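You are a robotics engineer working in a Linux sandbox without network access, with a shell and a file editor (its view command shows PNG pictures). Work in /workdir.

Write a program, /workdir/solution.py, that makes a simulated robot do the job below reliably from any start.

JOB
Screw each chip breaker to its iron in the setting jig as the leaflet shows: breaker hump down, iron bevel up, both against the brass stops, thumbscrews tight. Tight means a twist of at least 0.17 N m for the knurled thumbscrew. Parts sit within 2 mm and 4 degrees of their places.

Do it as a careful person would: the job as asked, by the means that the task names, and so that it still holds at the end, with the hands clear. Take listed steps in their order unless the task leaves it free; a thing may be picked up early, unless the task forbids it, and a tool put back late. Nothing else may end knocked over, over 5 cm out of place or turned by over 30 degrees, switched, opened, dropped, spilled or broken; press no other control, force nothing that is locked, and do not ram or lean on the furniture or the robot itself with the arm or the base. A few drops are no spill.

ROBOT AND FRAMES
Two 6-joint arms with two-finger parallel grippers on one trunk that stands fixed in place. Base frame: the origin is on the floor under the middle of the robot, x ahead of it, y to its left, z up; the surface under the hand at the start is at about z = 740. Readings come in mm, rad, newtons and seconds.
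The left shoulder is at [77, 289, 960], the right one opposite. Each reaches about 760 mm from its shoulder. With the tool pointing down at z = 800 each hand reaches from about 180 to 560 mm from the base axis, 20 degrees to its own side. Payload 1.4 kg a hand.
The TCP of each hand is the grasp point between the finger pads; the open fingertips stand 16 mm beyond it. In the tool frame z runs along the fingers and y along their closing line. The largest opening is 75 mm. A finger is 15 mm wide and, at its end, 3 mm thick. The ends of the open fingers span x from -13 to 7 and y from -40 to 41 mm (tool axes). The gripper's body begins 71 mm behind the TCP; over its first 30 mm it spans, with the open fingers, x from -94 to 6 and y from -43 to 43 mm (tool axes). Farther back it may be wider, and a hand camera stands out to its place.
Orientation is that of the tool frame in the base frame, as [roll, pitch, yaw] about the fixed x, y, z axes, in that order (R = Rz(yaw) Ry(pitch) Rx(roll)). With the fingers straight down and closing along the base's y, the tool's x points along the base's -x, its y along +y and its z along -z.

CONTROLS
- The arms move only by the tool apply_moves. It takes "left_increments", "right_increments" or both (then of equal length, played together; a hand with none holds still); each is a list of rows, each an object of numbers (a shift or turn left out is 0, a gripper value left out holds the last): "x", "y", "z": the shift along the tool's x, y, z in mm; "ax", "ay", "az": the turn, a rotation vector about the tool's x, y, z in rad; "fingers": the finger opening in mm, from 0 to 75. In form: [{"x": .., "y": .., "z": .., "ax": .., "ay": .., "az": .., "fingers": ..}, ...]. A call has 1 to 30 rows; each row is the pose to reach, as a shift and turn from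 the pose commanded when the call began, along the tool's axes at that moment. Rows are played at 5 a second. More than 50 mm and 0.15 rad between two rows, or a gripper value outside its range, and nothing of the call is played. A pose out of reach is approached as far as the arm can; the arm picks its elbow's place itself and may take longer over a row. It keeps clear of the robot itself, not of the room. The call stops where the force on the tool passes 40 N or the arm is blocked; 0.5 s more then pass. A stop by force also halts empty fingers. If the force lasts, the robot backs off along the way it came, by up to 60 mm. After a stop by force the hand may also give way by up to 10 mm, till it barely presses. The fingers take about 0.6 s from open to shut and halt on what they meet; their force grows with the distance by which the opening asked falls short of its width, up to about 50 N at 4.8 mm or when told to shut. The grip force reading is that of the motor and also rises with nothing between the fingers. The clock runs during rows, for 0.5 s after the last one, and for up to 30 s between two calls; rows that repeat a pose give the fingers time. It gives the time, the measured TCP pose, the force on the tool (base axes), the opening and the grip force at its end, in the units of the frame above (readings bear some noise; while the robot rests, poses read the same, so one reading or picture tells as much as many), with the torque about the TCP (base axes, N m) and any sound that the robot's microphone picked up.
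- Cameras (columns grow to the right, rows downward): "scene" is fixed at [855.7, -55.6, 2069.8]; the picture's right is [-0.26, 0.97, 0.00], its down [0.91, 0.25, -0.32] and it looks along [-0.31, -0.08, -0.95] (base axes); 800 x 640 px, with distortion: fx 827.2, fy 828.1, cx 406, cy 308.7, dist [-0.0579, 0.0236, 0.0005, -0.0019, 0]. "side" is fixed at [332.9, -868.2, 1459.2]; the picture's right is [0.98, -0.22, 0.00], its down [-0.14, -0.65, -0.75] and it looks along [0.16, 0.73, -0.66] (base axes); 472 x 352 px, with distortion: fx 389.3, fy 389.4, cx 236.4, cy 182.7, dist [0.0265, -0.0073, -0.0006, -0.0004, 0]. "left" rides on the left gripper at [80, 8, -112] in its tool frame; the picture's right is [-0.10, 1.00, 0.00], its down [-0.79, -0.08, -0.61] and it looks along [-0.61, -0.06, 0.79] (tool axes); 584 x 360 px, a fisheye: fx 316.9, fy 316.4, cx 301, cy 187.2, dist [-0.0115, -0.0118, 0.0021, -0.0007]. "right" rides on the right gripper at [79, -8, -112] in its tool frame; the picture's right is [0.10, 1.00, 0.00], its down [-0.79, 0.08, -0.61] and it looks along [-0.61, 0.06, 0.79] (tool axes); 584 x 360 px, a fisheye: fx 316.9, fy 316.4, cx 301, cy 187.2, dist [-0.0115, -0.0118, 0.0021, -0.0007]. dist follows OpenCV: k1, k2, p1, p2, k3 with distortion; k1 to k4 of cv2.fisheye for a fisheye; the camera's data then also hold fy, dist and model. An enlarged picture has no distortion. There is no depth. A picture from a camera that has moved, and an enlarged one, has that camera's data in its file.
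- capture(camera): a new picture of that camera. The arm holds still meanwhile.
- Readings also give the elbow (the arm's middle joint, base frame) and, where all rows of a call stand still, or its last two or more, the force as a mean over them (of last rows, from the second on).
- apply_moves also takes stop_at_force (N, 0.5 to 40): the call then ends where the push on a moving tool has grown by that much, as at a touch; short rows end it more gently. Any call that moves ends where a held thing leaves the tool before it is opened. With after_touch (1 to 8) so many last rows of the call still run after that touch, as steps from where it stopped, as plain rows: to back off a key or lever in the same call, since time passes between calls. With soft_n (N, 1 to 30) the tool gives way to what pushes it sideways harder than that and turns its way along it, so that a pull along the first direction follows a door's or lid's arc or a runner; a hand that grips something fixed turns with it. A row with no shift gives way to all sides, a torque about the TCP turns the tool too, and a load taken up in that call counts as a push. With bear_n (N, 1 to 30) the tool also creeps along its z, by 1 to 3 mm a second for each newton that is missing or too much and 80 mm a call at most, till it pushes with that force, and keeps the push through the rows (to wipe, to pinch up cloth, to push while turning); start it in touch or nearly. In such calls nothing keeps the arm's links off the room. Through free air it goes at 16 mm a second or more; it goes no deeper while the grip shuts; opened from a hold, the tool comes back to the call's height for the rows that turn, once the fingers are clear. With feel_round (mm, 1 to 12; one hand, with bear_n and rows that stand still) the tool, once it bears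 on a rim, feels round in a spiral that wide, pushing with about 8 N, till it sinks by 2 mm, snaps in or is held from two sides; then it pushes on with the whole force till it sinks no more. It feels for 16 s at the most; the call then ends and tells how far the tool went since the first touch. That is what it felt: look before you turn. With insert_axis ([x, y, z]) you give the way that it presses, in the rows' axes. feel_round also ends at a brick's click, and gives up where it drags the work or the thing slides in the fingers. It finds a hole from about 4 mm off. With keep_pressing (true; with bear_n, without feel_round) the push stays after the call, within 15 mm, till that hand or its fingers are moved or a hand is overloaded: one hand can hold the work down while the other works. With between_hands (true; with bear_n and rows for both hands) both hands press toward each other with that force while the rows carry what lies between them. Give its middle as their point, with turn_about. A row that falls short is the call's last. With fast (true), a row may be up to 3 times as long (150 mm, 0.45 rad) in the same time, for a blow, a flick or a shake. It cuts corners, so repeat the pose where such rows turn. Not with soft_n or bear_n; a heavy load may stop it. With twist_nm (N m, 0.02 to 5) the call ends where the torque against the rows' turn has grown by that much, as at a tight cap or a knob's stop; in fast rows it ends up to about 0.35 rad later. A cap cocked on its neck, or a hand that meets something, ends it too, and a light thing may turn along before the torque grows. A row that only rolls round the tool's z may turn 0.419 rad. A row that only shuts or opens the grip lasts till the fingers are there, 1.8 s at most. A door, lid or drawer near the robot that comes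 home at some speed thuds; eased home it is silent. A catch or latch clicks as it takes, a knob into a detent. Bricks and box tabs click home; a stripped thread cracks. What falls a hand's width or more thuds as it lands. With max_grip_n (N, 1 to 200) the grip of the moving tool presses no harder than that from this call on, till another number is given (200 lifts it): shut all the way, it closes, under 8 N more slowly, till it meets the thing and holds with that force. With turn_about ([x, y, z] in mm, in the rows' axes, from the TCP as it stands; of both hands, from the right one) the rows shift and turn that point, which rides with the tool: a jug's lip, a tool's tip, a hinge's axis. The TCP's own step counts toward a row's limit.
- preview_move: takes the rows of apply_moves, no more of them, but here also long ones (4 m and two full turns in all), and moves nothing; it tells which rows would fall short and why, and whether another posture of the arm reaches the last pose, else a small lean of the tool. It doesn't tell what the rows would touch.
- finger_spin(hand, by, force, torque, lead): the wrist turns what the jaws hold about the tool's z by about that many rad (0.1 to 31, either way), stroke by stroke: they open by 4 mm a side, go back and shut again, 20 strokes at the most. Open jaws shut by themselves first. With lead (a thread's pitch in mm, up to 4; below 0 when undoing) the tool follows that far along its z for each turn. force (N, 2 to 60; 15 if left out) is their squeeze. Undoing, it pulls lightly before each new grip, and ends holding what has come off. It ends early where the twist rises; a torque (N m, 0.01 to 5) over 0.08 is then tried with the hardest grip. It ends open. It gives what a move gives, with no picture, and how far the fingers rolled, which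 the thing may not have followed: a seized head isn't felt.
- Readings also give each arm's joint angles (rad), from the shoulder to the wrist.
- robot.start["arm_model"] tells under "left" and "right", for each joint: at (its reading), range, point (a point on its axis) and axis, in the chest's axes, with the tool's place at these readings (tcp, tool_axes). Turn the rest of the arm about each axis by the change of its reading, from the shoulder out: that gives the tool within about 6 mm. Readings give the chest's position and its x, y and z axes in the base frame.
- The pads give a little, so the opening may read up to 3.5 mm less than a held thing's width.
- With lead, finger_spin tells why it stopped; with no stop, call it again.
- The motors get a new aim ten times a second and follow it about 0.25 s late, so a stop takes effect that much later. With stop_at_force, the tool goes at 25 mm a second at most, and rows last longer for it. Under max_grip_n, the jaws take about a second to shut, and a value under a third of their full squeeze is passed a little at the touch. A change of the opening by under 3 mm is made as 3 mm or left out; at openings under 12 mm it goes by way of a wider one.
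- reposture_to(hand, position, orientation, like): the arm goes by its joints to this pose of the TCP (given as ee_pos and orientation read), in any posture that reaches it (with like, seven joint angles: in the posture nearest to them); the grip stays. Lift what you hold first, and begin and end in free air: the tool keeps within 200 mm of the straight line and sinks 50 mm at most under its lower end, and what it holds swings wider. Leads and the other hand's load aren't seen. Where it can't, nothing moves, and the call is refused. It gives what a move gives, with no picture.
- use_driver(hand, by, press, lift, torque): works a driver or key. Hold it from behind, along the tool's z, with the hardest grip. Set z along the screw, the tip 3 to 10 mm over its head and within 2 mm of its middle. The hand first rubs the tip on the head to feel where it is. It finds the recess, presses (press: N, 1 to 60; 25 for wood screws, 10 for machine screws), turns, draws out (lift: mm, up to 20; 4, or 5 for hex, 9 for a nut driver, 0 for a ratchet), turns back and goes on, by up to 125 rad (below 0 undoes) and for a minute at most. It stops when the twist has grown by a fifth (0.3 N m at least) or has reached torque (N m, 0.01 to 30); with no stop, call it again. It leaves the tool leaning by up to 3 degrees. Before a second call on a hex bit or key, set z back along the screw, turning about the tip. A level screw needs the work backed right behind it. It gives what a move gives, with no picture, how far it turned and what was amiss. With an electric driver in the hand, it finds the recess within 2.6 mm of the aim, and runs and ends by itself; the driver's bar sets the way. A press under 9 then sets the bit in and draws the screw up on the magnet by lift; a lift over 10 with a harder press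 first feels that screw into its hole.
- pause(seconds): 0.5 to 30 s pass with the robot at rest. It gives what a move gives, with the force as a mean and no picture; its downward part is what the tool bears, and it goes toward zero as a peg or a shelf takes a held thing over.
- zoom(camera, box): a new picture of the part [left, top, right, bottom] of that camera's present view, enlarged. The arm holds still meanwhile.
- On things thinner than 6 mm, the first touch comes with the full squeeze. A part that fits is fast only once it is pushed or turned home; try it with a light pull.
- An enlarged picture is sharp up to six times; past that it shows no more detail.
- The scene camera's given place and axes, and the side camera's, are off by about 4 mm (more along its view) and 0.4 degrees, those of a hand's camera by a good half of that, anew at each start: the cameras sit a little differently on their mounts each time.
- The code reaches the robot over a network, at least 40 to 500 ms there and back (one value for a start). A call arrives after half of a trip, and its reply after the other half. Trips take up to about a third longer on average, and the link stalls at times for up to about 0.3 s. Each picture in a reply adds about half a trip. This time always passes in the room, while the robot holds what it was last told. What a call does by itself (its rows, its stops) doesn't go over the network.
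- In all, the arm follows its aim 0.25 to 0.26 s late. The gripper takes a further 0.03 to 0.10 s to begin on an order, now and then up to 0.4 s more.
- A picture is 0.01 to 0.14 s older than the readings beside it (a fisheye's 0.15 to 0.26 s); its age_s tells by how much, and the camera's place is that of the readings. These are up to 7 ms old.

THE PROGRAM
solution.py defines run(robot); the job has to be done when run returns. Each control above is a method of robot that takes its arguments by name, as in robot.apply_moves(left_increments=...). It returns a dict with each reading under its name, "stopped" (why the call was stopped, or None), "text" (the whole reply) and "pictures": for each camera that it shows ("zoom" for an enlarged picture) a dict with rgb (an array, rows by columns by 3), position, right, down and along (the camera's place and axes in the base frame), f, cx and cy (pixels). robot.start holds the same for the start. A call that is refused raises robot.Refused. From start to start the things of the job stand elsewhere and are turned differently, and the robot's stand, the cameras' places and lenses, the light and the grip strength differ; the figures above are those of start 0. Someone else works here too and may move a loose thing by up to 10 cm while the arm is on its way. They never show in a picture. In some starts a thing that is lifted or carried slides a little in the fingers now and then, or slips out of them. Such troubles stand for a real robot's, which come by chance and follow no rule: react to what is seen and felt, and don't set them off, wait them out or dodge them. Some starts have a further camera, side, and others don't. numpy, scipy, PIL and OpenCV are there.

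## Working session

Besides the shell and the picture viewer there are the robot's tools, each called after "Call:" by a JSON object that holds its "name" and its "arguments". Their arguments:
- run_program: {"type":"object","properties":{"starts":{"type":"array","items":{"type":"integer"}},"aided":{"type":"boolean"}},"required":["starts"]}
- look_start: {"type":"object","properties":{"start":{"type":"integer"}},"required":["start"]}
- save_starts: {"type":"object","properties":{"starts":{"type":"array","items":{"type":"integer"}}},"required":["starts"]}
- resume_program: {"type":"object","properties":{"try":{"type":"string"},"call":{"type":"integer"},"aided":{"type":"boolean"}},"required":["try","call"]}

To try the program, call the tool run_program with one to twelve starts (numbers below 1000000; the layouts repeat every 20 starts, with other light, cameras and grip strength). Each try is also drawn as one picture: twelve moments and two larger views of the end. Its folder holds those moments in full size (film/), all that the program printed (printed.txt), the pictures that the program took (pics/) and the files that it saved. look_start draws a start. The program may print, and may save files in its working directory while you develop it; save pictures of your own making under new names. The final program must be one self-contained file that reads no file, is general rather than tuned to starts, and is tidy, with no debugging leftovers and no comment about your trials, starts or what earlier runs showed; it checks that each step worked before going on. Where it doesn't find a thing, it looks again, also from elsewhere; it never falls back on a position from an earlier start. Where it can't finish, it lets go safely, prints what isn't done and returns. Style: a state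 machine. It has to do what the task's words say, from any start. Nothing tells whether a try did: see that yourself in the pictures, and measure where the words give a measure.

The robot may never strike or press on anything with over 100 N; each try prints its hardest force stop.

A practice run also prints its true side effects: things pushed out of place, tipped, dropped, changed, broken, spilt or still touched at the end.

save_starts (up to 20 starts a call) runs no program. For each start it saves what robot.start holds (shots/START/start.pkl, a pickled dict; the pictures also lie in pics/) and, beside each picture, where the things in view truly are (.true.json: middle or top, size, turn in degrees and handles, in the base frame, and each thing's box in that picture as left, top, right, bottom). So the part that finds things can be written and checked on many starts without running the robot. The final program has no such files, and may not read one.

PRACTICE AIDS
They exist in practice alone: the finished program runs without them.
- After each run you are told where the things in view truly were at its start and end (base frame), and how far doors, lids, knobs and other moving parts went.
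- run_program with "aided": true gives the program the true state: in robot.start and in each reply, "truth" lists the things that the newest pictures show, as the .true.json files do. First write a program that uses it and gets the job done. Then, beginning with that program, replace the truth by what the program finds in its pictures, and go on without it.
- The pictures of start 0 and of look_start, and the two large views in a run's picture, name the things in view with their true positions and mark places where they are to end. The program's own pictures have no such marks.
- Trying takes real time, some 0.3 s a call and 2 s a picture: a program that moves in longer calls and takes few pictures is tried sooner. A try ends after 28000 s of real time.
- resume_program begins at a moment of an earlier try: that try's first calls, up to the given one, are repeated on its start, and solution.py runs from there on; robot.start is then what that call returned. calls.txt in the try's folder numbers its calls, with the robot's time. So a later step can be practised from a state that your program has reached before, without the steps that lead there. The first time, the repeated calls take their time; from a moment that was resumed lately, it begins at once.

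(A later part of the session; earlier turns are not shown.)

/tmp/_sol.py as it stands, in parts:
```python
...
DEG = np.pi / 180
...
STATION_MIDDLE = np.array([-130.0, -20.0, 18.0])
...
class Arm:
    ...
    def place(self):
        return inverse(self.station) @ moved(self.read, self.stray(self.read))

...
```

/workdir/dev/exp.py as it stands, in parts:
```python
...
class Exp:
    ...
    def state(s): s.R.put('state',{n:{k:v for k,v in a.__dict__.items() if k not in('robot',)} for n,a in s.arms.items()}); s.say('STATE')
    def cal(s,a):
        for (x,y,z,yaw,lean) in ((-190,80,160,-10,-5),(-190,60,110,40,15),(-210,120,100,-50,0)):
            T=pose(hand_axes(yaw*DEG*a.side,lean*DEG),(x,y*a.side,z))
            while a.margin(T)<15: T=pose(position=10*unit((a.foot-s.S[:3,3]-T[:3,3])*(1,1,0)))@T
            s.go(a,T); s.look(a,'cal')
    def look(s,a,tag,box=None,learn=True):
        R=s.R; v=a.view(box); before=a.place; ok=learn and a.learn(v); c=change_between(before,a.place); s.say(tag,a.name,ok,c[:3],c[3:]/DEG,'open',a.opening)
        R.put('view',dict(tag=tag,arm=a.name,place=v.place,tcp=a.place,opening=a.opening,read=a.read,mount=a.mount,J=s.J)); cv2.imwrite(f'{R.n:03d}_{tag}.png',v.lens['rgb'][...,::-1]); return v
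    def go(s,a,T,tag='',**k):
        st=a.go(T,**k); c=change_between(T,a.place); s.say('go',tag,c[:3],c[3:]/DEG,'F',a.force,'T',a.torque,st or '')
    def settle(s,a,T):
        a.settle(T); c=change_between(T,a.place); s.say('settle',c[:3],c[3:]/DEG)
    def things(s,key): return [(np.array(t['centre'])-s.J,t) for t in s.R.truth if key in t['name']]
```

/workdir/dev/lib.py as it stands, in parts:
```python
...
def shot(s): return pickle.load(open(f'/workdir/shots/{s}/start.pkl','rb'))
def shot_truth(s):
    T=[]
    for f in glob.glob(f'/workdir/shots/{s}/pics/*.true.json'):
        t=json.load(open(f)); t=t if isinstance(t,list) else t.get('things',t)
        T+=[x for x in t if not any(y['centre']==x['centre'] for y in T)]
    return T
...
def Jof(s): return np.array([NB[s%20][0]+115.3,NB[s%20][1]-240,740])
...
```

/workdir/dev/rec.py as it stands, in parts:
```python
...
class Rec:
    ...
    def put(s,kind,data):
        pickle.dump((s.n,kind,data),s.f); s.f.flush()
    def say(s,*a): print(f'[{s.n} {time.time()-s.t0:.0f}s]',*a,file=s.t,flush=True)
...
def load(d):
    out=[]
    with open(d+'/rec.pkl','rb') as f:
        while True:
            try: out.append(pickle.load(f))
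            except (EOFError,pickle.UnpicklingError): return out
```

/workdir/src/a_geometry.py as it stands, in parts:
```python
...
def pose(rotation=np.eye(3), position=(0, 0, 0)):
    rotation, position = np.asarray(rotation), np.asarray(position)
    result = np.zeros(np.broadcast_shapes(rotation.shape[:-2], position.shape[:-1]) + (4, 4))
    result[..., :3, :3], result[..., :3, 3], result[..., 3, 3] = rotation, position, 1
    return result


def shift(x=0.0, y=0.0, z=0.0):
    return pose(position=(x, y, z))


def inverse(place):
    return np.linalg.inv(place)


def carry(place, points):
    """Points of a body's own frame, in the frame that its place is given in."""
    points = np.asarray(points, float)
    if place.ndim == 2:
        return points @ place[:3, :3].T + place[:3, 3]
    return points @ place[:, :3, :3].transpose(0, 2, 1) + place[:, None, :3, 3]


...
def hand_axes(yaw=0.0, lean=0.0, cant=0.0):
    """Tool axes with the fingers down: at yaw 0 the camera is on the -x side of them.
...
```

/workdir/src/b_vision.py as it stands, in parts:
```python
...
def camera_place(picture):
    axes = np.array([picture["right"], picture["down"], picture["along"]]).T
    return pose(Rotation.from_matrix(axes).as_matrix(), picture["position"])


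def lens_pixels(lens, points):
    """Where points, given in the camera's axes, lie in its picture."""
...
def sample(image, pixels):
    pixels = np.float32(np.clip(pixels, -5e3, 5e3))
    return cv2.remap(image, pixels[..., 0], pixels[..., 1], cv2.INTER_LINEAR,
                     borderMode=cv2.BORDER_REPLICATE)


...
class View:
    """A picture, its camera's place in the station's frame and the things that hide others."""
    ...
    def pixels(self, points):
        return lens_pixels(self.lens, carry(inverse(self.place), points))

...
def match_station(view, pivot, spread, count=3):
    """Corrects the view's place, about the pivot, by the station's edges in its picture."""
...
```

```bash
cd /workdir; cat src/c_things.py; cat src/d_arm.py
```

```text
# ---------------------------------------------------------------------- plates and screws

def joined(parts):
    return Edges(*(np.concatenate(each) for each in zip(*parts)))


def chosen(edges, keep):
    return Edges(*(each[keep] for each in edges))


def rim(corners, step=2.0):
    """Edge points along a level line of corners that has its thing on the left."""
    parts = []
    for start, end in zip(corners[:-1], corners[1:]):
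        points = spaced(np.array(start, float), np.array(end, float), step, 1.0)
        along = np.tile(unit(np.subtract(end, start)), (len(points), 1))
        parts.append(Edges(points, along, np.cross(Z, along)))
    return joined(parts)


def arc(middle, radius, first=0.0, last=2 * np.pi, step=1.5):
    """Edge points on a level circle, rising outward."""
    angles = np.linspace(first, last, int((last - first) * radius / step) + 2)[1:-1]
    outward = np.stack([np.cos(angles), np.sin(angles), 0 * angles], -1)
    return Edges(middle + radius * outward, np.cross(Z, outward), outward)


class Thing:
    """A loose part of the job. Its place is None while it isn't known."""

    place = None

    def sights(self, view, start):
        """What the view should show of the thing near a place, for fitting."""
        raise NotImplementedError

    def visible(self, view, place, edges):
        points, rising = carry(place, edges.points), edges.rising @ place[:3, :3].T
        lift = 0.4 * unit(view.place[:3, 3] - points)
        return chosen(edges, view.shows(points + lift) & view.clear(points + lift - 1.5 * rising))

    def fit(self, views, start, spread, tries=3):
        """The thing's place near a start, by its edges in some views."""
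        def sights_at(change):
            return [Sight(view, channel, self.visible(view, moved(start, change), edges),
                          lambda each, view=view: inverse(view.place) @ moved(start, each))
                    for view in views
                    for channel, edges in self.outlines(view, moved(start, change))]

        fit = search_edges(sights_at, spread, tries)
        return moved(start, fit.change), fit


class Plate(Thing):
    """A breaker or an iron. Its frame lies in the middle of its top face, x toward its edge."""

    THICKNESS, HOLE_BACK = 3.0, 75.0

    def __init__(self, bay, is_iron):
        self.bay, self.is_iron, self.width = bay, is_iron, bay.width
        self.name = f"{bay.name} {'iron' if is_iron else 'chip breaker'}"
        self.length = bay.iron_length if is_iron else 118.0
        front, half = self.length / 2, self.width / 2
        self.taper, inset = (TAPER[0], TAPER[1]) if is_iron else (TAPER[2], TAPER[3])
        side = [(-front, half - inset), (self.taper - front, half), (front, half)]
        self.body = Body([prism(side + [(x, -y) for x, y in side[::-1]], 2, -self.THICKNESS, 0)])
        flat = side[:2] + [(front - (6 if is_iron else 20), half)]
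        parts = [rim([(x, y, 0) for x, y in flat[::-1]] + [(x, -y, 0) for x, y in flat])]
        if is_iron:
            back, mouth = SLOT[0] - front, front - SLOT[1]
            parts += [arc((back, 0, 0), SLOT[2], np.pi / 2, 3 * np.pi / 2),
                      arc((mouth, 0, 0), SLOT[3], -2.3, 2.3),
                      rim([(back, SLOT[2], 0), (mouth - 6, SLOT[2], 0)]),
                      rim([(mouth - 6, -SLOT[2], 0), (back, -SLOT[2], 0)])]
        else:
            parts.append(arc((front - self.HOLE_BACK, 0, 0), 4.0))
        self.rims = joined(parts)
        ends = ((front, -self.THICKNESS), (front - 6, 0)) if is_iron else ((front, 0),)
        self.fronts = [rim([(x, -half, z), (x, half, z)]) for x, z in ends]
        self.seat = shift(bay.setback * is_iron - front - 0.4, bay.y,
                          BAR_TOP + self.THICKNESS * (1 + is_iron))

    def outlines(self, view, place):
        eye = carry(inverse(place), view.place[:3, 3])
        bevel_hidden = self.is_iron and eye[2] < (self.length / 2 - 6 - eye[0]) / 2
        return [(view.steel, joined([self.rims, self.fronts[int(bevel_hidden)]]))]


TAPER = [24.0, 10.0, 16.0, 8.0]
SLOT = [36.25, 34.0, 5.25, 8.0]


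class Screw(Thing):
    """A thumbscrew. Its frame lies in the middle of its head, z pointing away from the shank."""

    RADIUS, HALF_HEAD, SHANK_RADIUS, TIP = 11.2, 5.0, 3.9, 12.3
    name = "thumbscrew"
    body = Body([prism(arc(np.zeros(3), 11.8, step=6).points[:, :2], 2, -HALF_HEAD, HALF_HEAD),
                 box(-4, 4, -4, 4, -TIP, -HALF_HEAD)])

    def outlines(self, view, place):
        """The screw's outline against what lies behind, and the rim between side and face."""
        eye = carry(inverse(place), view.place[:3, 3])
        outline, creases = [], []
        for radius, ends in ((self.RADIUS, (self.HALF_HEAD, -self.HALF_HEAD)),
                             (self.SHANK_RADIUS, (-self.HALF_HEAD, -self.TIP))):
            parts = []
            for z, facing in zip(ends, (1, -1)):
                circle = arc((0, 0, z), radius, step=1.0)
                side_seen = dot(eye - circle.points, circle.rising) > 0
                face_seen = (eye[2] - z) * facing > 0
                inward = -circle.rising - facing * Z
                if radius == self.RADIUS or facing < 0:
                    parts.append(chosen(circle._replace(rising=inward), side_seen != face_seen))
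                if radius == self.RADIUS and face_seen:
                    creases.append(chosen(circle, side_seen))
            if np.hypot(*eye[:2]) > 2 * radius:
                for sign in (1, -1):
                    outward = turn(sign * np.arccos(radius / np.hypot(*eye[:2])) * Z) @ unit(eye * (1, 1, 0))
                    points = spaced(*(radius * outward + z * Z for z in ends), 1.0)
                    parts.append(Edges(points, Z + 0 * points, 0 * points - outward))
            edges = joined(parts)
            if radius != self.RADIUS:
                edges = chosen(edges, self.body.hit(eye, edges.points - edges.rising - eye)[1] != 0)
            outline.append(edges)
        return [(view.brass, joined(outline))] + [(view.rgb, each) for each in creases]


# ----------------------------------------------------------------------------------- arms

UPPER_ARM, FOREARM, SHOULDER_OUT, WRIST_LINK = 264.0, 252.3, 20.0, 73.8
WRIST_IN_TOOL = np.array([-44.0, 0.0, -166.5])
ERROR_SPREAD = np.r_[[0.05] * 6, [0.02] * 4, [15] * 3, [0.005] * 3, [3] * 3, [0.006] * 3]
LOCAL_SPREAD = np.r_[[1.0] * 3, [0.3 * DEG] * 3]
Posture = namedtuple("Posture", "joints margin points axes")


def posture(place, foot):
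    """The joints that bring the tool to a place (base frame), and the room left to their ends."""
    tool_x, tool_y, tool_z = np.moveaxis(place[..., :3, :3], -1, 0)
    wrist = place[..., :3, :3] @ WRIST_IN_TOOL + place[..., :3, 3] - foot
    out = unit(wrist * (1, 1, 0))
    side = np.cross(Z, out)
    pitch = np.arctan2(dot(tool_z, out), -tool_z[..., 2])
    swing = np.arcsin(np.clip(dot(tool_z, side), -1, 1))
    cos, sin = np.cos(pitch)[..., None], np.sin(pitch)[..., None]
    swing_axis = out * cos + Z * sin
    roll = np.arctan2(dot(swing_axis, tool_y), -dot(swing_axis, tool_x))
    knuckle = wrist - WRIST_LINK * (out * sin - Z * cos)
    ahead, up = dot(knuckle, out) - SHOULDER_OUT, knuckle[..., 2]
    span = np.hypot(ahead, up)
    elbow = np.arccos(np.clip((span ** 2 - UPPER_ARM ** 2 - FOREARM ** 2)
                              / (2 * UPPER_ARM * FOREARM), -1, 1))
    shoulder = np.arctan2(ahead, up) - np.arctan2(FOREARM * np.sin(elbow),
                                                  UPPER_ARM + FOREARM * np.cos(elbow))
    bend = np.pi - pitch - shoulder - elbow
    angles = [1.536 - abs(bend - 0.24), 2.059 - abs(roll), 2.7 - elbow, 1.5 - abs(swing)]
    margin = np.minimum(UPPER_ARM + FOREARM - span, 150 * np.min(angles, 0))
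    root = SHOULDER_OUT * out
    middle = root + UPPER_ARM * (out * np.sin(shoulder)[..., None] + Z * np.cos(shoulder)[..., None])
    heading = np.arctan2(out[..., 1], out[..., 0])
    return Posture(np.stack([heading, shoulder, elbow, bend, swing, roll], -1), margin,
                   foot + np.stack([0 * root, root, middle, knuckle, wrist, wrist], -2),
                   np.stack([Z + 0 * out, side, side, side, swing_axis, tool_z], -2))


def joint_slopes(place, stance):
    """How the tool shifts and turns with each joint."""
    lever = place[..., None, :3, 3] - stance.points
    return np.swapaxes(np.concatenate([np.cross(stance.axes, lever), stance.axes], -1), -1, -2)


def error_slopes(place, foot):
    """How the tool strays from its reading with joint offsets, sag, and the arm's two ends."""
    stance = posture(place, foot)
    joints = joint_slopes(place, stance)
    weight_at = place[..., :3, :3] @ (-44, 0, -100) + place[..., :3, 3]
    load = dot(np.cross(weight_at[..., None, :] - stance.points, -Z), stance.axes) / 300
    ends = np.zeros(place.shape[:-2] + (6, 12))
    ends[..., :3, 0:3] = ends[..., 3:, 3:6] = np.eye(3)
    ends[..., :3, 3:6] = np.cross((place[..., :3, 3] - foot)[..., None, :], np.eye(3))
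    ends[..., :3, 6:9] = ends[..., 3:, 9:12] = place[..., :3, :3]
    return np.concatenate([joints, (joints * load[..., None, :])[..., 1:5], ends], -1)


def split_yaw(rotation, near):
    """A tool's yaw, within half a turn of near, and the rest of its turn from pointing down."""
    yaw = np.arctan2(-rotation[1, 0] - rotation[0, 1], rotation[1, 1] - rotation[0, 0])
    yaw = near + (yaw - near + np.pi) % (2 * np.pi) - np.pi
    return yaw, turn_vector(hand_axes(yaw).T @ rotation)


class Arm:
    """One arm with its camera. Places are the true ones, in the station's frame."""

    def __init__(self, robot, name):
        start = robot.start
        self.robot, self.name = robot, name
        self.side = 1 if name == "left" else -1
        self.foot = np.add(start["chest position"],
                           np.multiply(start["arm_model"][name]["point"][0], (1, 1, 0)))
        self.station = np.eye(4)
        self.take(start)
        self.command = self.read
        self.lens = start["pictures"][name]
        self.given_mount = self.mount = inverse(self.read) @ camera_place(self.lens)
        self.error = np.zeros(len(ERROR_SPREAD) + 6)
        self.doubt = np.diag(np.r_[ERROR_SPREAD, LOCAL_SPREAD] ** 2)
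        self.learnt_at = posture(self.read, self.foot).joints

    def take(self, reply):
        """Notes the readings of a reply."""
        def reading(key):
            return np.array(reply[f"{self.name}_{key}"], float)

        self.read = pose(Rotation.from_euler("xyz", reading("orientation")).as_matrix(),
                         reading("ee_pos"))
        self.opening = float(reading("grip_width"))
        self.force, self.torque = reading("force"), reading("wrist_torque")

    def kinship(self, read):
        """How much of the last picture's local error still holds at a reading."""
        gap = posture(read, self.foot).joints - self.learnt_at
        return np.exp(-np.linalg.norm(gap, axis=-1) / 0.8)

    def stray(self, read):
        return (error_slopes(read, self.foot) @ self.error[:-6]
                + self.kinship(read)[..., None] * self.error[-6:])

    @property
    def place(self):
        return inverse(self.station) @ moved(self.read, self.stray(self.read))

    def as_read(self, place, rounds=3):
        """What the arm reads when its tool is at a place."""
        read = true = self.station @ place
        for _ in range(rounds):
            read = moved(true, -self.stray(read))
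        return read

    def margin(self, place):
        return posture(self.as_read(place, 1), self.foot).margin

    def learn(self, view):
        """Finds the view's true place by the station's edges, and the arm's error by that."""
        keep = np.r_[np.ones(len(ERROR_SPREAD)), [self.kinship(self.read) * 0.98] * 6]
        error, doubt = self.error * keep, self.doubt * np.outer(keep, keep)
        doubt[-6:, -6:] += np.diag(LOCAL_SPREAD ** 2 * (1 - keep[-6:] ** 2))
        slopes = (np.kron(np.eye(2), self.station[:3, :3].T)
                  @ np.c_[error_slopes(self.read, self.foot), np.eye(6)])
        spread = slopes @ doubt @ slopes.T
        fit = match_station(view, self.place, spread + np.diag(LOCAL_SPREAD ** 2) / 2)
        if fit.matched >= 40 and fit.share >= 0.45:
            gain = doubt @ slopes.T @ np.linalg.inv(spread)
            left = np.linalg.inv(np.linalg.inv(spread) + fit.information)
            self.error = error + gain @ fit.change
            self.doubt = doubt - gain @ (spread - left) @ gain.T
            self.learnt_at = posture(self.read, self.foot).joints
            seen = self.station @ view.place @ inverse(self.mount)
            self.error[-6:] += change_between(self.station @ self.place, seen)
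            return True
        view.place = self.place @ self.mount
        return False

    def view(self, box=None):
        """A picture of the hand's camera, or of a part of what it sees."""
        if box is None:
            picture = self.robot.capture(camera=self.name)["pictures"][self.name]
        else:
            picture = self.robot.zoom(camera=self.name, box=box)["pictures"]["zoom"]
        return View(picture, self.place @ self.mount, (hand_body(self.opening), inverse(self.mount)))

    def route(self, goal, pace):
        """Readings along the way to a goal, a row apart, with a soft start and end."""
        ends = (self.read, goal)
        (yaw, tilt), (end_yaw, end_tilt) = (
            split_yaw(end[:3, :3], posture(end, self.foot).joints[0]) for end in ends)
        step = goal[:3, 3] - self.read[:3, 3]
        angle = np.hypot(end_yaw - yaw, np.linalg.norm(end_tilt - tilt))
        count = int(np.ceil(1.4 * max(np.linalg.norm(step) / pace, angle / 0.14, 1)))
        time = np.arange(1, count + 1) / count
        part = 0.4 * time + 0.3 * (1 - np.cos(np.pi * time))
        axes = hand_axes(yaw + part * (end_yaw - yaw)) @ turn(tilt + np.outer(part, end_tilt - tilt))
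        line = self.read[:3, 3] + np.outer(part, step)
        inward = unit((self.foot - line) * (1, 1, 0)) * np.sin(np.pi * part)[:, None]
        needed = min(8, *(posture(end, self.foot).margin - 1 for end in ends))
        routes = [pose(axes, line + bulge * inward) for bulge in (0, 10, 20, 40, -20, -40)
                  if abs(bulge) <= 3 * count]
        return max(routes, key=lambda route: min(posture(route, self.foot).margin.min(), needed))

    def play(self, commands, fingers=None, **options):
        """Sends the tool through some commanded poses; tells why it was stopped, if so."""
        for first in range(0, len(commands), 30):
            rows = []
            for command in commands[first:first + 30]:
                step = change_between(np.eye(4), inverse(self.command) @ command)
                rows.append(dict(zip(("x", "y", "z", "ax", "ay", "az"), map(float, step))))
                if fingers is not None:
                    rows[-1]["fingers"] = float(fingers)
            reply = self.robot.apply_moves(**{f"{self.name}_increments": rows}, **options)
            self.take(reply)
            self.command = self.read if reply["stopped"] else command
            if reply["stopped"]:
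                return reply["stopped"]
        return None

    def go_read(self, goal, fingers=None, pace=35.0, **options):
        if posture(goal, self.foot).margin < 2:
            raise Trouble(f"the {self.name} arm can't reach that far")
        commands = list(moved(self.route(goal, pace), change_between(self.read, self.command)))
        return self.play(commands + commands[-1:] * 2, fingers, **options)

    def go(self, place, fingers=None, pace=35.0, **options):
        return self.go_read(self.as_read(place), fingers, pace, **options)

    def settle(self, place, within=0.7, tries=3):
        """Takes out what the soft joints leave between the tool and a place."""
        for _ in range(tries):
            miss = change_between(self.read, self.as_read(place))
            if np.linalg.norm(miss * (1, 1, 1, 80, 80, 80)) < within:
                break
            self.play([moved(self.command, 0.6 * miss)] * 2)

    def grip(self, opening, **options):
        self.play([self.command] * 4, opening, **options)

    def park(self):
        if self.read[2, 3] < TABLE_HEIGHT + 90:
            self.go_read(shift(z=TABLE_HEIGHT + 100 - self.read[2, 3]) @ self.read)
        self.go_read(pose(hand_axes(20 * DEG * self.side), (250, 400 * self.side, 980)))
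```

```bash
cd /workdir; cat dev/lib.py dev/rec.py dev/exp.py dev/mont.py; cat solution.py; ls shots/3 shots/3/pics; ls start0/pics
```

```text
import glob,sys,pickle,json,time
_src=''.join(open(f).read() for f in sorted(glob.glob('/workdir/src/[a-z]_*.py')))
open('/tmp/_sol.py','w').write(_src)
exec(compile(_src,'/tmp/_sol.py','exec'),globals())
np.set_printoptions(linewidth=200,suppress=True,precision=2)
from mont import mont
def shot(s): return pickle.load(open(f'/workdir/shots/{s}/start.pkl','rb'))
def shot_truth(s):
    T=[]
    for f in glob.glob(f'/workdir/shots/{s}/pics/*.true.json'):
        t=json.load(open(f)); t=t if isinstance(t,list) else t.get('things',t)
        T+=[x for x in t if not any(y['centre']==x['centre'] for y in T)]
    return T
NB={0:(510,110),1:(510,160),2:(460,160),3:(360,160),4:(560,60),5:(410,110),6:(460,110),7:(510,260),8:(410,110),9:(410,160),10:(510,60),11:(460,110),12:(510,160),13:(460,210),14:(410,210),15:(460,110),16:(460,210),17:(560,210),18:(510,110),19:(460,160)}
def Jof(s): return np.array([NB[s%20][0]+115.3,NB[s%20][1]-240,740])
def overlay(view,pts,sc=1,im=None,col=(0,255,0)):
    if im is None: im=cv2.resize(np.uint8(view.rgb[...,::-1]),None,fx=sc,fy=sc,interpolation=cv2.INTER_CUBIC)
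    if len(pts):
      for u in (view.pixels(pts)+.5)*sc-.5:
        if abs(u).max()<5000: cv2.circle(im,(int(round(u[0]*16)),int(round(u[1]*16))),12,col,-1,cv2.LINE_AA,4)
    return im
from rec import load
def views_of(run):
    L=load('/workdir/runs/'+run); pics={}; out=[]; truth=None; wood={}
    for n,k,d in L:
        if k=='call':
            truth=d[2].get('truth') or truth
            if d[2].get('pictures'): pics[n]=list(d[2]['pictures'].values())[0]
        if k=='view':
            v=View(pics[n],d['place'],(hand_body(d['opening']),inverse(d['mount'])) if 'mount' in d else None)
            if d['arm'] not in wood: wood[d['arm']]=v.wood_colour()
            v.wood=wood[d['arm']]; v.n=n; v.d=d; v.truth=truth; v.tag=d['tag']; out.append(v)
    return out
def truth_plate(P,truth,J):
    t=[t for t in truth if t['name']==P.name.replace(' iron',' plane iron')]
    if not t: return None
    t=t[0]; c=np.array(t['centre'])-J; return pose(turn_about(Z,(t['yaw']+180)*DEG),(c[0],c[1],t['foot_top_z'][1]-740))
PLATES=[Plate(b,i) for i in(False,True) for b in BAYS]
def show(v,items,sc=1,im=None):
    for th,pl in items:
        for ch,e in th.outlines(v,pl): im=overlay(v,carry(pl,th.visible(v,pl,e).points),sc,im,(0,255,0) if ch.ndim==2 else (255,0,255))
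    return im if im is not None else overlay(v,[],sc)
import pickle,time,numpy as np,cv2,sys,traceback
class Rec:
    """wraps the robot, records calls"""
    def __init__(s,robot):
        s._r=robot; s.start=robot.start; s.Refused=robot.Refused; s.n=0; s.f=open('rec.pkl','wb'); s.t=open('log.txt','w'); s.truth=robot.start.get('truth'); s.last=robot.start; s.t0=time.time()
        s.put('start',robot.start)
    def put(s,kind,data):
        pickle.dump((s.n,kind,data),s.f); s.f.flush()
    def say(s,*a): print(f'[{s.n} {time.time()-s.t0:.0f}s]',*a,file=s.t,flush=True)
    def __getattr__(s,name):
        def call(**k):
            r=getattr(s._r,name)(**k); s.n+=1; s.reply=r
            if r.get('truth'): s.truth=r['truth']
            if 'left_ee_pos' in r: s.last=r
            if r.get('stopped'): s.say('STOPPED',name,r['stopped'])
            for l in r['text'].split('\n'):
                if l and not l.startswith(('left','right','time_s','chest','taken','stopped')) and 'f, cx and cy' not in l: s.say('TEXT',l[:200])
            s.put('call',(name,k,r)); return r
        return call
def load(d):
    out=[]
    with open(d+'/rec.pkl','rb') as f:
        while True:
            try: out.append(pickle.load(f))
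            except (EOFError,pickle.UnpicklingError): return out
from lib import *
from rec import Rec,load
class Exp:
    def __init__(s,robot,old=None,s0=None):
        s.R=R=Rec(robot); s.say=R.say
        if old:
            L=load('/workdir/runs/'+old); R.start=shot(s0); s.arms={n:Arm(R,n) for n in('left','right')}
            if 'left_ee_pos' not in robot.start: R.pause(seconds=.5)
            st=[d for n,k,d in L if k=='state']
            for n,a in s.arms.items():
                if st: a.__dict__.update(st[-1][n])
                a.take(R.last); a.command=a.read
            s.S=s.arms['left'].station
            if st: s.J=Jof(s0); return
        else: s.arms={n:Arm(R,n) for n in('left','right')}
        for a in s.arms.values(): a.park()
        p=R.capture(camera='scene')['pictures']['scene']; s.truth=R.truth
        G=station_guesses(p)[0]; v=View(p,inverse(G)@camera_place(p)); f=match_station(v,pose(position=STATION_MIDDLE),np.diag([4,4,8,.01,.01,.02])**2)
        S=camera_place(p)@inverse(v.place); s.S=pose(turn_about(Z,turn_vector(S[:3,:3])[2]),np.r_[S[:2,3],740]); s.say(s.S[:3,3],f.matched,f.share)
        s.J=Jof(s0) if s0 is not None else np.array([t for t in s.truth if t['name']=='narrow chip breaker'][0]['centre'])+[115.3,-240,-16]
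        for a in s.arms.values(): a.station=s.S
    def state(s): s.R.put('state',{n:{k:v for k,v in a.__dict__.items() if k not in('robot',)} for n,a in s.arms.items()}); s.say('STATE')
    def cal(s,a):
        for (x,y,z,yaw,lean) in ((-190,80,160,-10,-5),(-190,60,110,40,15),(-210,120,100,-50,0)):
            T=pose(hand_axes(yaw*DEG*a.side,lean*DEG),(x,y*a.side,z))
            while a.margin(T)<15: T=pose(position=10*unit((a.foot-s.S[:3,3]-T[:3,3])*(1,1,0)))@T
            s.go(a,T); s.look(a,'cal')
    def look(s,a,tag,box=None,learn=True):
        R=s.R; v=a.view(box); before=a.place; ok=learn and a.learn(v); c=change_between(before,a.place); s.say(tag,a.name,ok,c[:3],c[3:]/DEG,'open',a.opening)
        R.put('view',dict(tag=tag,arm=a.name,place=v.place,tcp=a.place,opening=a.opening,read=a.read,mount=a.mount,J=s.J)); cv2.imwrite(f'{R.n:03d}_{tag}.png',v.lens['rgb'][...,::-1]); return v
    def go(s,a,T,tag='',**k):
        st=a.go(T,**k); c=change_between(T,a.place); s.say('go',tag,c[:3],c[3:]/DEG,'F',a.force,'T',a.torque,st or '')
    def settle(s,a,T):
        a.settle(T); c=change_between(T,a.place); s.say('settle',c[:3],c[3:]/DEG)
    def things(s,key): return [(np.array(t['centre'])-s.J,t) for t in s.R.truth if key in t['name']]
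import cv2,numpy as np,sys
def mont(out,files,cols=3,sz=500):
    I=[]
    for f in files:
        i=cv2.imread(f) if isinstance(f,str) else f
        s=sz/max(i.shape[:2]); i=cv2.resize(i,None,fx=s,fy=s,interpolation=cv2.INTER_AREA if s<1 else cv2.INTER_CUBIC)
        if isinstance(f,str): cv2.putText(i,f.split('/')[-1][:-4],(4,14),0,0.5,(255,255,0),1)
        I.append(i)
    h=max(i.shape[0] for i in I); w=max(i.shape[1] for i in I)
    rows=(len(I)+cols-1)//cols; M=np.zeros((rows*h,cols*w,3),np.uint8)
    for k,i in enumerate(I): M[k//cols*h:k//cols*h+i.shape[0],k%cols*w:k%cols*w+i.shape[1]]=i
    cv2.imwrite(out,M)
if __name__=='__main__': mont('/workdir/v/'+sys.argv[1]+'.png',sys.argv[4:],int(sys.argv[2]),int(sys.argv[3]))
import sys; sys.path.insert(0,'/workdir/dev')
from exp import *
def run(robot):
    E=Exp(robot,'008_start3',3); R=E.R; a=E.arms['right']; E.cal(a)
    c=np.array([240,-223,749])-E.J; ZB=[220,110,400,250]
    def tr(): return [t for t in R.truth if 'thumb' in t['name'] and t['centre'][0]>380][0]
    def G(yaw,z,lean=20,xy=(-75,80)): return pose(turn_about(Z,yaw*DEG),(*xy,z))@pose(hand_axes(0,lean*DEG))@shift(x=1,z=-14)
    P=G(70,12.5,20,c[:2])
    E.go(a,shift(z=40)@P,fingers=40); E.look(a,'over'); E.go(a,shift(z=15)@P); E.look(a,'near'); E.settle(a,shift(z=15)@P)
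    E.go(a,P,pace=5); E.settle(a,P); a.grip(0,max_grip_n=20)
    E.go(a,shift(z=45)@P,pace=10); H=G(0,38.5)
    E.go(a,shift(z=18)@H); E.look(a,'hov'); E.go(a,shift(z=6)@H); E.look(a,'hov'); E.settle(a,shift(z=6)@H); E.look(a,'hz',ZB,False)
    E.go(a,H,pace=3); E.settle(a,H); E.look(a,'iz',ZB,False); E.state(); E.say('STROKE',tr())
    a.grip(36); z=38.5
    for i in range(22):
        E.go(a,G(100,z),'back',fingers=36)
        if i%3==0: E.look(a,'b'); E.settle(a,G(100,z))
        a.grip(0,max_grip_n=20 if i<7 else 200); lag=change_between(a.read,a.command); out=[]; stuck=0
        for ys in np.split(np.linspace(100,-30,19)[1:],1 if i<7 else 6):
            y0=tr()['yaw']
            cmds=list(moved(np.array([a.as_read(G(y,z)) for y in ys]),lag))
            s=a.play(cmds+cmds[-1:]*2); out.append(f"{tr()['yaw']:.0f}/{a.torque[2]:.2f}")
            stuck+=abs(y0-tr()['yaw'])<3
            if s or stuck>=2: break
        E.say('STROKE',i,*out,tr()['foot_top_z'],tr()['centre'])
        a.grip(36); z=tr()['foot_top_z'][1]-740-5
    E.look(a,'sz',ZB,False); E.go(a,shift(z=40)@a.place); E.look(a,'after'); a.park()
shots/3:
pics
start.pkl

shots/3/pics:
000_left.json
000_left.png
000_left.true.json
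000_right.json
000_right.png
000_right.true.json
000_scene.json
000_scene.png
000_scene.true.json
000_side.json
000_side.png
000_side.true.json
000_left.json
000_left.png
000_right.json
000_right.png
000_scene.json
000_scene.png
000_side.json
000_side.png
```

View /workdir/start0/pics/000_scene.png

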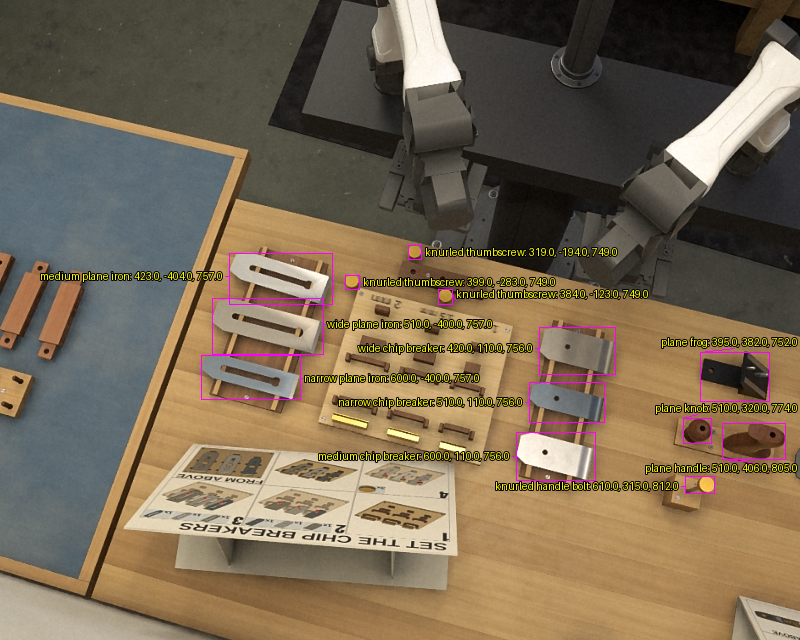

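```bash
cd /workdir/dev; cat > t4.py <<'E'
from lib import *
for s in range(20):
    T=shot_truth(s); J=Jof(s); st=shot(s)
    o=[]
    for t in T:
        if 'thumb' in t['name']:
            c=np.array(t['centre'])-J; o.append(f"({c[0]:.0f},{c[1]:.0f},{c[2]:.0f}|{t['foot_top_z'][1]-740:.0f}|{t.get('tilt','')})")
    print(s,J[:2].round(),'side' in st['pictures'],st['pictures']['scene']['position'] if 0 else (np.array(st['pictures']['scene']['position'])-J).round(),*o)
print([t for t in shot_truth(1) if 'thumb' in t['name']][0:3])
E
python3 t4.py
cat > /workdir/solution.py <<'E'
import sys; sys.path.insert(0,'/workdir/dev')
from exp import *
def run(robot):
    E=Exp(robot,None,0); R=E.R; a=E.arms['right']; E.cal(a)
    def sidezoom(tag):
        p=R.start['pictures']['side']; c=lens_pixels(p,carry(inverse(camera_place(p)),carry(a.read,[0,0,-60])))
        q=R.zoom(camera='side',box=[int(c[0]-75),int(c[1]-60),int(c[0]+75),int(c[1]+60)])['pictures']['zoom']
        R.put('side',dict(tag=tag,pic=q,tcp=E.S@a.place,opening=a.opening)); cv2.imwrite(f'{R.n:03d}_{tag}.png',q['rgb'][...,::-1])
    for tag,(y,l,c) in dict(s1=(0,0,-40),s1b=(0,0,40),s2=(-80,-30,0),s3=(80,35,0)).items():
        E.go(a,pose(hand_axes(y*DEG,l*DEG,c*DEG),(-220,-120,150)),fingers=50); sidezoom(tag)
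    E.state()
    # friction drag of the narrow iron
    def tr(n): t=E.things(n)[0]; return t[0],t[1]['yaw'],t[1]['foot_top_z']
    E.say(tr('narrow plane'),tr('wide plane'))
    def G(x,y,z,lean=28): return pose(hand_axes(0,lean*DEG),(x,y,z))@shift(x=-7,z=-16)
    E.go(a,G(-25,-267,60),fingers=50); E.look(a,'over'); E.go(a,G(-25,-267,26)); E.look(a,'near'); E.settle(a,G(-25,-267,26))
    for dz in (20,18,16,14):
        E.go(a,G(-25,-267,dz),pace=3); E.say(tr('narrow plane'))
        E.go(a,G(-32,-267,dz),pace=3); E.say(tr('narrow plane'))
        E.go(a,G(-25,-267,26),pace=5)
    E.look(a,'after')
E
```

```text
0 [ 625. -130.] True [ 230.   74. 1330.] (-306,-64,9|17|0) (-241,7,9|17|0) (-226,-153,9|17|0)
1 [625. -80.] True [  62. -121. 1025.] (-228,40,8|24|44) (-288,98,9|17|0) (-296,-69,8|25|44)
2 [575. -80.] True [ 209. -225. 1316.] (-238,64,8|24|44) (-249,-133,9|17|0) (-292,-117,9|17|0)
3 [475. -80.] True [-216. -203. 1404.] (-263,150,9|17|0) (-229,-17,8|24|44) (-235,-143,9|17|0)
4 [ 675. -180.] True [-150.  -45. 1065.] (-294,36,8|25|44) (-308,-53,9|17|0) (-292,-182,9|17|0)
5 [ 525. -130.] True [-668.  -77. 1333.] (-226,137,8|24|44) (-294,68,8|23|45) (-270,-57,16|25|0)
6 [ 575. -130.] True [  98.   24. 1011.] (-313,131,9|17|0) (-270,-5,16|25|0) (-272,-112,9|17|0)
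7 [625.  20.] True [-467. -134. 1367.] (-277,170,9|17|0) (-241,111,11|25|90) (-263,-160,9|17|0)
8 [ 525. -130.] True [-298.    2. 1057.] (-269,154,9|17|0) (-234,-8,9|17|0) (-238,-88,9|17|0)
9 [525. -80.] True [-156.  -68. 1073.] (-280,171,9|17|0) (-235,4,11|25|90) (-250,-146,9|17|0)
10 [ 625. -180.] True [ 122.  109. 1478.] (-248,113,9|17|0) (-240,23,9|17|0) (-235,-53,11|25|90)
11 [ 575. -130.] True [-303. -132. 1035.] (-262,104,9|17|0) (-228,-26,8|24|44) (-293,-116,9|17|0)
12 [625. -80.] True [-501.    9. 1022.] (-295,172,9|17|0) (-294,7,8|24|44) (-270,-57,16|25|0)
13 [575. -30.] True [ -46.   22. 1045.] (-276,126,9|17|0) (-299,-30,9|17|0) (-247,-117,9|17|0)
14 [525. -30.] True [-437.  -43. 1018.] (-241,108,9|17|0) (-243,31,9|18|2) (-260,-107,9|17|0)
15 [ 575. -130.] True [120.  16. 995.] (-242,74,9|17|0) (-244,142,9|17|0) (-266,-112,9|17|0)
16 [575. -30.] True [  96. -101.  998.] (-306,115,9|17|0) (-270,-5,16|25|0) (-240,-65,9|17|0)
17 [675. -30.] True [-427.  -76. 1054.] (-296,55,8|25|44) (-270,-5,16|25|0) (-295,-115,9|17|0)
18 [ 625. -130.] True [-372. -131. 1044.] (-293,150,9|17|0) (-246,61,9|23|46) (-275,-149,9|17|0)
19 [575. -80.] True [-470.    9. 1041.] (-277,133,9|17|0) (-231,4,8|24|44) (-265,-135,9|17|0)
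[{'name': 'knurled thumbscrew', 'centre': [397.0, -40.0, 748.0], 'size': [23.0, 23.0, 17.0], 'yaw': -102.0, 'tilt': 44, 'foot_top_z': [732.0, 764.0], 'box': [182, 198, 192, 207]}, {'name': 'knurled thumbscrew', 'centre': [337.0, 18.0, 749.0], 'size': [23.0, 23.0, 17.0], 'yaw': -60.0, 'tilt': 0, 'foot_top_z': [740.0, 757.0], 'box': [153, 192, 162, 200]}, {'name': 'knurled thumbscrew', 'centre': [329.0, -149.0, 748.0], 'size': [23.0, 23.0, 17.0], 'yaw': -54.0, 'tilt': 44, 'foot_top_z': [731.0, 765.0], 'box': [175, 235, 185, 246]}]
```

Call:
{"name": "run_program", "arguments": {"starts": [0], "aided": true}}

```text
start 0: the program ran to its end; ended at 84 s after 38 calls; force stops 0; side effects: none; picture: runs/018_start0/film.png
truly, at the start (base frame, mm): narrow chip breaker middle [510.0, 110.0, 756.0], turned -90.0 degrees; narrow plane iron middle [600.0, -400.0, 757.0], turned -90.0 degrees; medium chip breaker middle [600.0, 110.0, 756.0], turned -90.0 degrees; medium plane iron middle [423.0, -404.0, 757.0], turned -93.0 degrees; wide chip breaker middle [420.0, 110.0, 756.0], turned -90.0 degrees; wide plane iron middle [510.0, -400.0, 757.0], turned -90.0 degrees; knurled thumbscrew middle [319.0, -194.0, 749.0], turned 173.0 degrees; knurled thumbscrew middle [384.0, -123.0, 749.0], turned -34.0 degrees; knurled thumbscrew middle [399.0, -283.0, 749.0], turned -156.0 degrees; plane knob middle [510.0, 320.0, 774.0], turned -90.0 degrees; plane frog middle [395.0, 382.0, 752.0], turned -90.0 degrees; knurled handle bolt middle [610.0, 315.0, 812.0], turned -90.0 degrees; plane handle middle [510.0, 406.0, 805.0], turned -90.0 degrees
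truly, at the end (base frame, mm): narrow chip breaker middle [510.0, 110.0, 756.0], turned -90.0 degrees; narrow plane iron middle [596.0, -400.0, 757.0], turned -90.0 degrees; medium chip breaker middle [600.0, 110.0, 756.0], turned -90.0 degrees; medium plane iron middle [423.0, -404.0, 757.0], turned -93.0 degrees; wide chip breaker middle [420.0, 110.0, 756.0], turned -90.0 degrees; wide plane iron middle [510.0, -400.0, 757.0], turned -90.0 degrees; knurled thumbscrew middle [319.0, -194.0, 749.0], turned 173.0 degrees; knurled thumbscrew middle [384.0, -123.0, 749.0], turned -34.0 degrees; knurled thumbscrew middle [399.0, -283.0, 749.0], turned -156.0 degrees; chip breaker leaflet middle [785.0, -230.0, 873.0], turned -79.0 degrees; plane frog middle [395.0, 382.0, 752.0], turned -90.0 degrees; steel knob ring middle [385.0, 510.0, 744.0], turned -90.0 degrees; plane handle middle [510.0, 406.0, 805.0], turned -90.0 degrees; plane knob middle [510.0, 320.0, 774.0], turned -90.0 degrees; end rail middle [580.0, -745.0, 749.0], turned 1.0 degrees; walnut peg middle [708.0, -763.0, 763.0], turned -90.0 degrees
```

```bash
cd /workdir/runs/018_start0; cut -c1-170 log.txt | tail -32; python3 ../../dev/mont.py s 2 640 *_s1.png *_s1b.png *_s2.png *_s3.png
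```

```text
[10 16s] go  [-0.7   0.91  0.36] [-0.48  0.08  0.18] F [ 3.4 -0.8 -0.5] T [-0.02  0.02 -0.01] 
[12 18s] go  [0.5  0.21 0.44] [ 0.76 -0.32 -0.29] F [-2.4 -1.9  0.6] T [0.   0.03 0.04] 
[14 21s] go  [-1.12 -0.78 -0.71] [-0.73  0.25  0.51] F [ 2.5  0.  -0.5] T [-0.04  0.02  0.05] 
[17 26s] go  [ 0.83 -0.34  0.14] [-0.07 -0.25 -0.76] F [-2.5  1.2 -0.7] T [-0.02  0.02 -0.01] 
[18 26s] STATE
[18 26s] (array([ -25.3, -270. ,   17. ]), -90.0, [756.0, 759.0]) (array([-115.3, -270. ,   17. ]), -90.0, [756.0, 759.0])
[19 28s] go  [-0.44  0.63 -0.28] [0.43 0.04 0.49] F [-3.3  1.  -1. ] T [-0.04 -0.02 -0.01] 
[20 30s] over right True [ 2.59  7.7  -7.16] [1.07 0.46 0.46] open 49.9
[21 30s] go  [0.6  0.35 2.2 ] [ 0.37  0.12 -0.11] F [-0.4 -0.5  0.7] T [-0.01  0.04  0.02] 
[22 31s] near right True [0.77 1.25 0.49] [ 0.   -0.36  0.06] open 49.9
[25 33s] settle [ 0.49 -0.27  0.22] [ 0.01  0.13 -0.05]
[26 34s] go  [-1.88  0.53 -2.51] [-0.19  0.   -0.06] F [ 4.3 -0.1 -1.1] T [0.03 0.02 0.02] 
[26 34s] (array([ -25.3, -270. ,   17. ]), -90.0, [756.0, 759.0])
[27 35s] go  [ 0.54 -0.49  0.42] [-0.09  0.12 -0.18] F [ 4.5 -0.1 -0.3] T [-0.05  0.01 -0.01] 
[27 35s] (array([ -25.3, -270. ,   17. ]), -90.0, [756.0, 759.0])
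[28 36s] go  [ 1.42 -0.66  2.31] [-0.16 -0.29  0.32] F [-2.6  0.8  0.9] T [0.03 0.   0.01] 
[29 37s] go  [-1.35 -0.55  0.02] [0.14 0.13 0.22] F [-0.5 -0.5  0.9] T [-0.02  0.02 -0.01] 
[29 37s] (array([ -25.3, -270. ,   17. ]), -90.0, [756.0, 759.0])
[30 38s] go  [-0.13  1.17 -1.95] [ 0.17  0.43 -0.13] F [ 3.7 -1.1 -0.5] T [0.02 0.01 0.04] 
[30 38s] (array([ -25.3, -270. ,   17. ]), -90.0, [756.0, 759.0])
[31 39s] go  [ 0.72 -0.4   1.68] [-0.13 -0.51 -0.07] F [1.1 0.4 0.8] T [ 0.   -0.03 -0.01] 
[32 40s] go  [-0.14 -0.56  0.66] [ 0.01  0.02 -0.18] F [0.1 0.5 0.7] T [ 0.01  0.04 -0.02] 
[32 40s] (array([ -25.3, -270. ,   17. ]), -90.0, [756.0, 759.0])
[33 41s] go  [ 2.03  0.47 -0.51] [-0.04 -0.5  -0.15] F [ 3.9 -1.2 -0.6] T [ 0.04  0.03 -0.04] 
[33 41s] (array([ -25.3, -270. ,   17. ]), -90.0, [756.0, 759.0])
[34 42s] go  [-2.15  0.17 -0.35] [-0.09  0.28  0.18] F [-2.2  0.7  0.1] T [-0.02 -0.02  0.01] 
[35 43s] go  [-0.27 -0.56  0.25] [-0.07  0.17  0.23] F [ 1.2 -0.7  0.3] T [-0.02  0.04  0.02] 
[35 43s] (array([ -25.3, -270. ,   17. ]), -90.0, [756.0, 759.0])
[36 44s] go  [ 3.65 -0.09  0.1 ] [-0.11 -0.68 -0.1 ] F [ 1.6 -0.4 -0.8] T [ 0.01 -0.06  0.04] 
[36 44s] (array([ -28.3, -270. ,   17. ]), -90.0, [756.0, 759.0])
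[37 45s] go  [-3.47  0.37 -2.02] [ 0.13  0.42 -0.03] F [ 1.5 -1.2 -1.1] T [ 0.01 -0.02  0.  ] 
[38 46s] after right True [-0.58 -0.67 -0.58] [-0.12  0.1  -0.2 ] open 49.9
```

View /workdir/v/s.png

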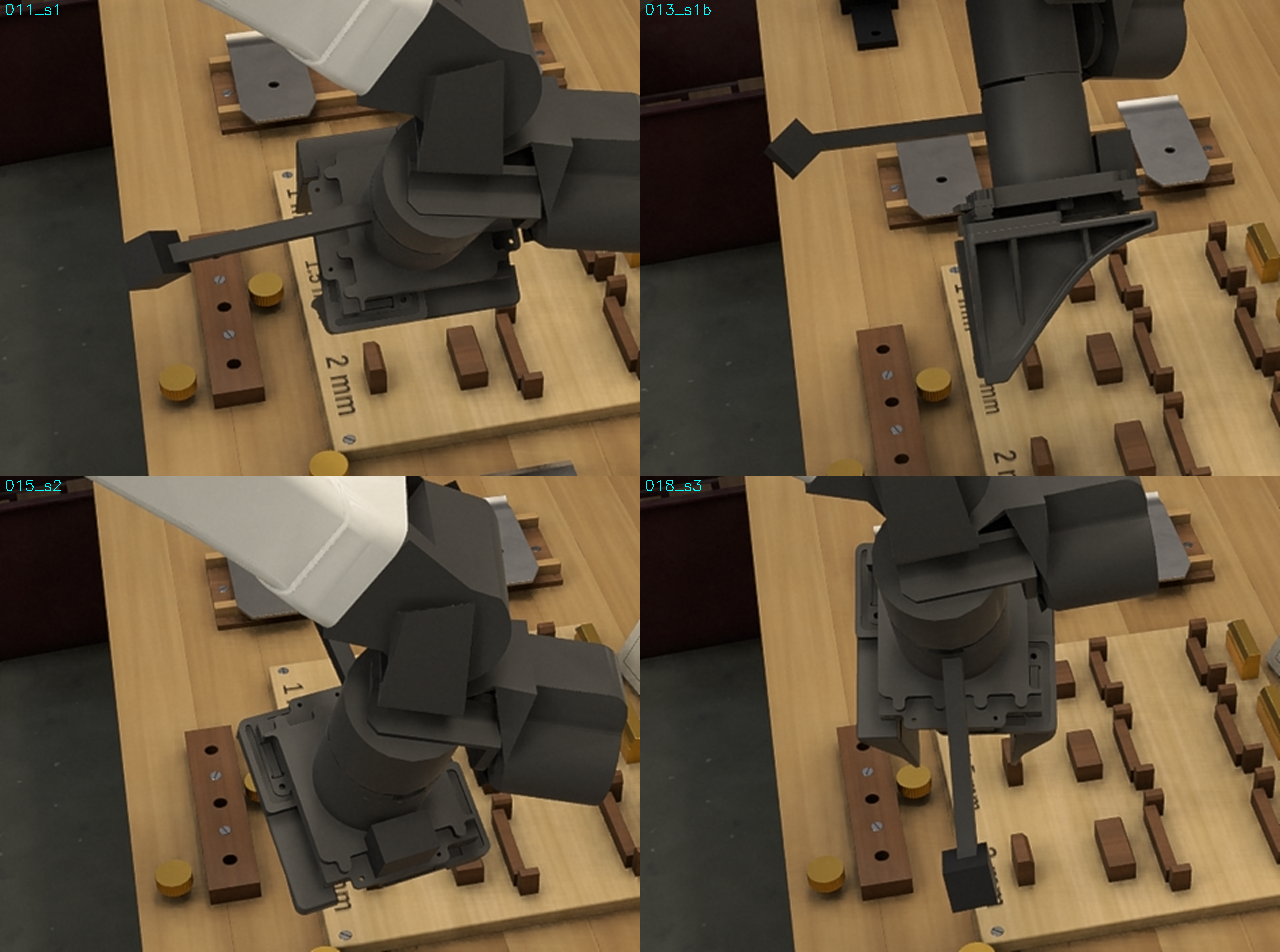

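```bash
cd /workdir/dev; cat > t5.py <<'E'
from lib import *
L=load('/workdir/runs/018_start0'); S={d['tag']:d for n,k,d in L if k=='side'}
ims=[]
for tag,fix in (('s1b',('y',30)),('s1b',('y',-30)),('s3',('x',7))):
    d=S[tag]; p=d['pic']
    v=View(p,inverse(np.eye(4))@camera_place(p))
    S0=pose(position=Jof(0)); v=View(p,inverse(S0)@camera_place(p)); f=match_station(v,pose(position=STATION_MIDDLE),np.diag([5,5,8,.007,.007,.007])**2); print(f.matched,f.share,f.change)
    st=[d2 for n,k,d2 in L if k=='state'][0]['right']['station']; T=inverse(st)@d['tcp']
    a,b=np.meshgrid(np.arange(-150,30,.25),np.arange(-120,120,.25) if fix[0]=='y' else np.arange(-70,70,.25),indexing='ij')
    P=np.stack([b,0*a+fix[1],a],-1) if fix[0]=='y' else np.stack([0*a+fix[1],b,a],-1)
    im=sample(np.float32(p['rgb']),v.pixels(carry(T,P.reshape(-1,3))).reshape(a.shape+(2,)))
    im=np.uint8(255*(im/255)**.6)[...,::-1].copy()
    for z in range(-140,30,20): r=int((z+150)*4); cv2.line(im,(0,r),(2000,r),(0,255,0),1); cv2.putText(im,str(z),(0,r),0,.5,(0,0,255),1)
    for x in range(-120,120,20): r=int((x-b.min())*4); cv2.line(im,(r,0),(r,2000),(0,255,0),1); cv2.putText(im,str(x),(r,14),0,.5,(0,0,255),1)
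    ims.append(im); print(carry(inverse(T),v.place[:3,3]))
cv2.imwrite('/workdir/v/s.png',np.hstack([ims[0],ims[2]]))
E
python3 t5.py
```

```text
612 0.5543478260869565 [ 5.03 -0.24 -2.1  -0.   -0.   -0.  ]
[  63.65 -837.54  -49.95]
612 0.5543478260869565 [ 5.03 -0.24 -2.1  -0.   -0.   -0.  ]
[  63.65 -837.54  -49.95]
630 0.515970515970516 [ 4.83 -1.08 -1.31 -0.    0.   -0.  ]
[ 181.66  -49.47 -821.22]
```

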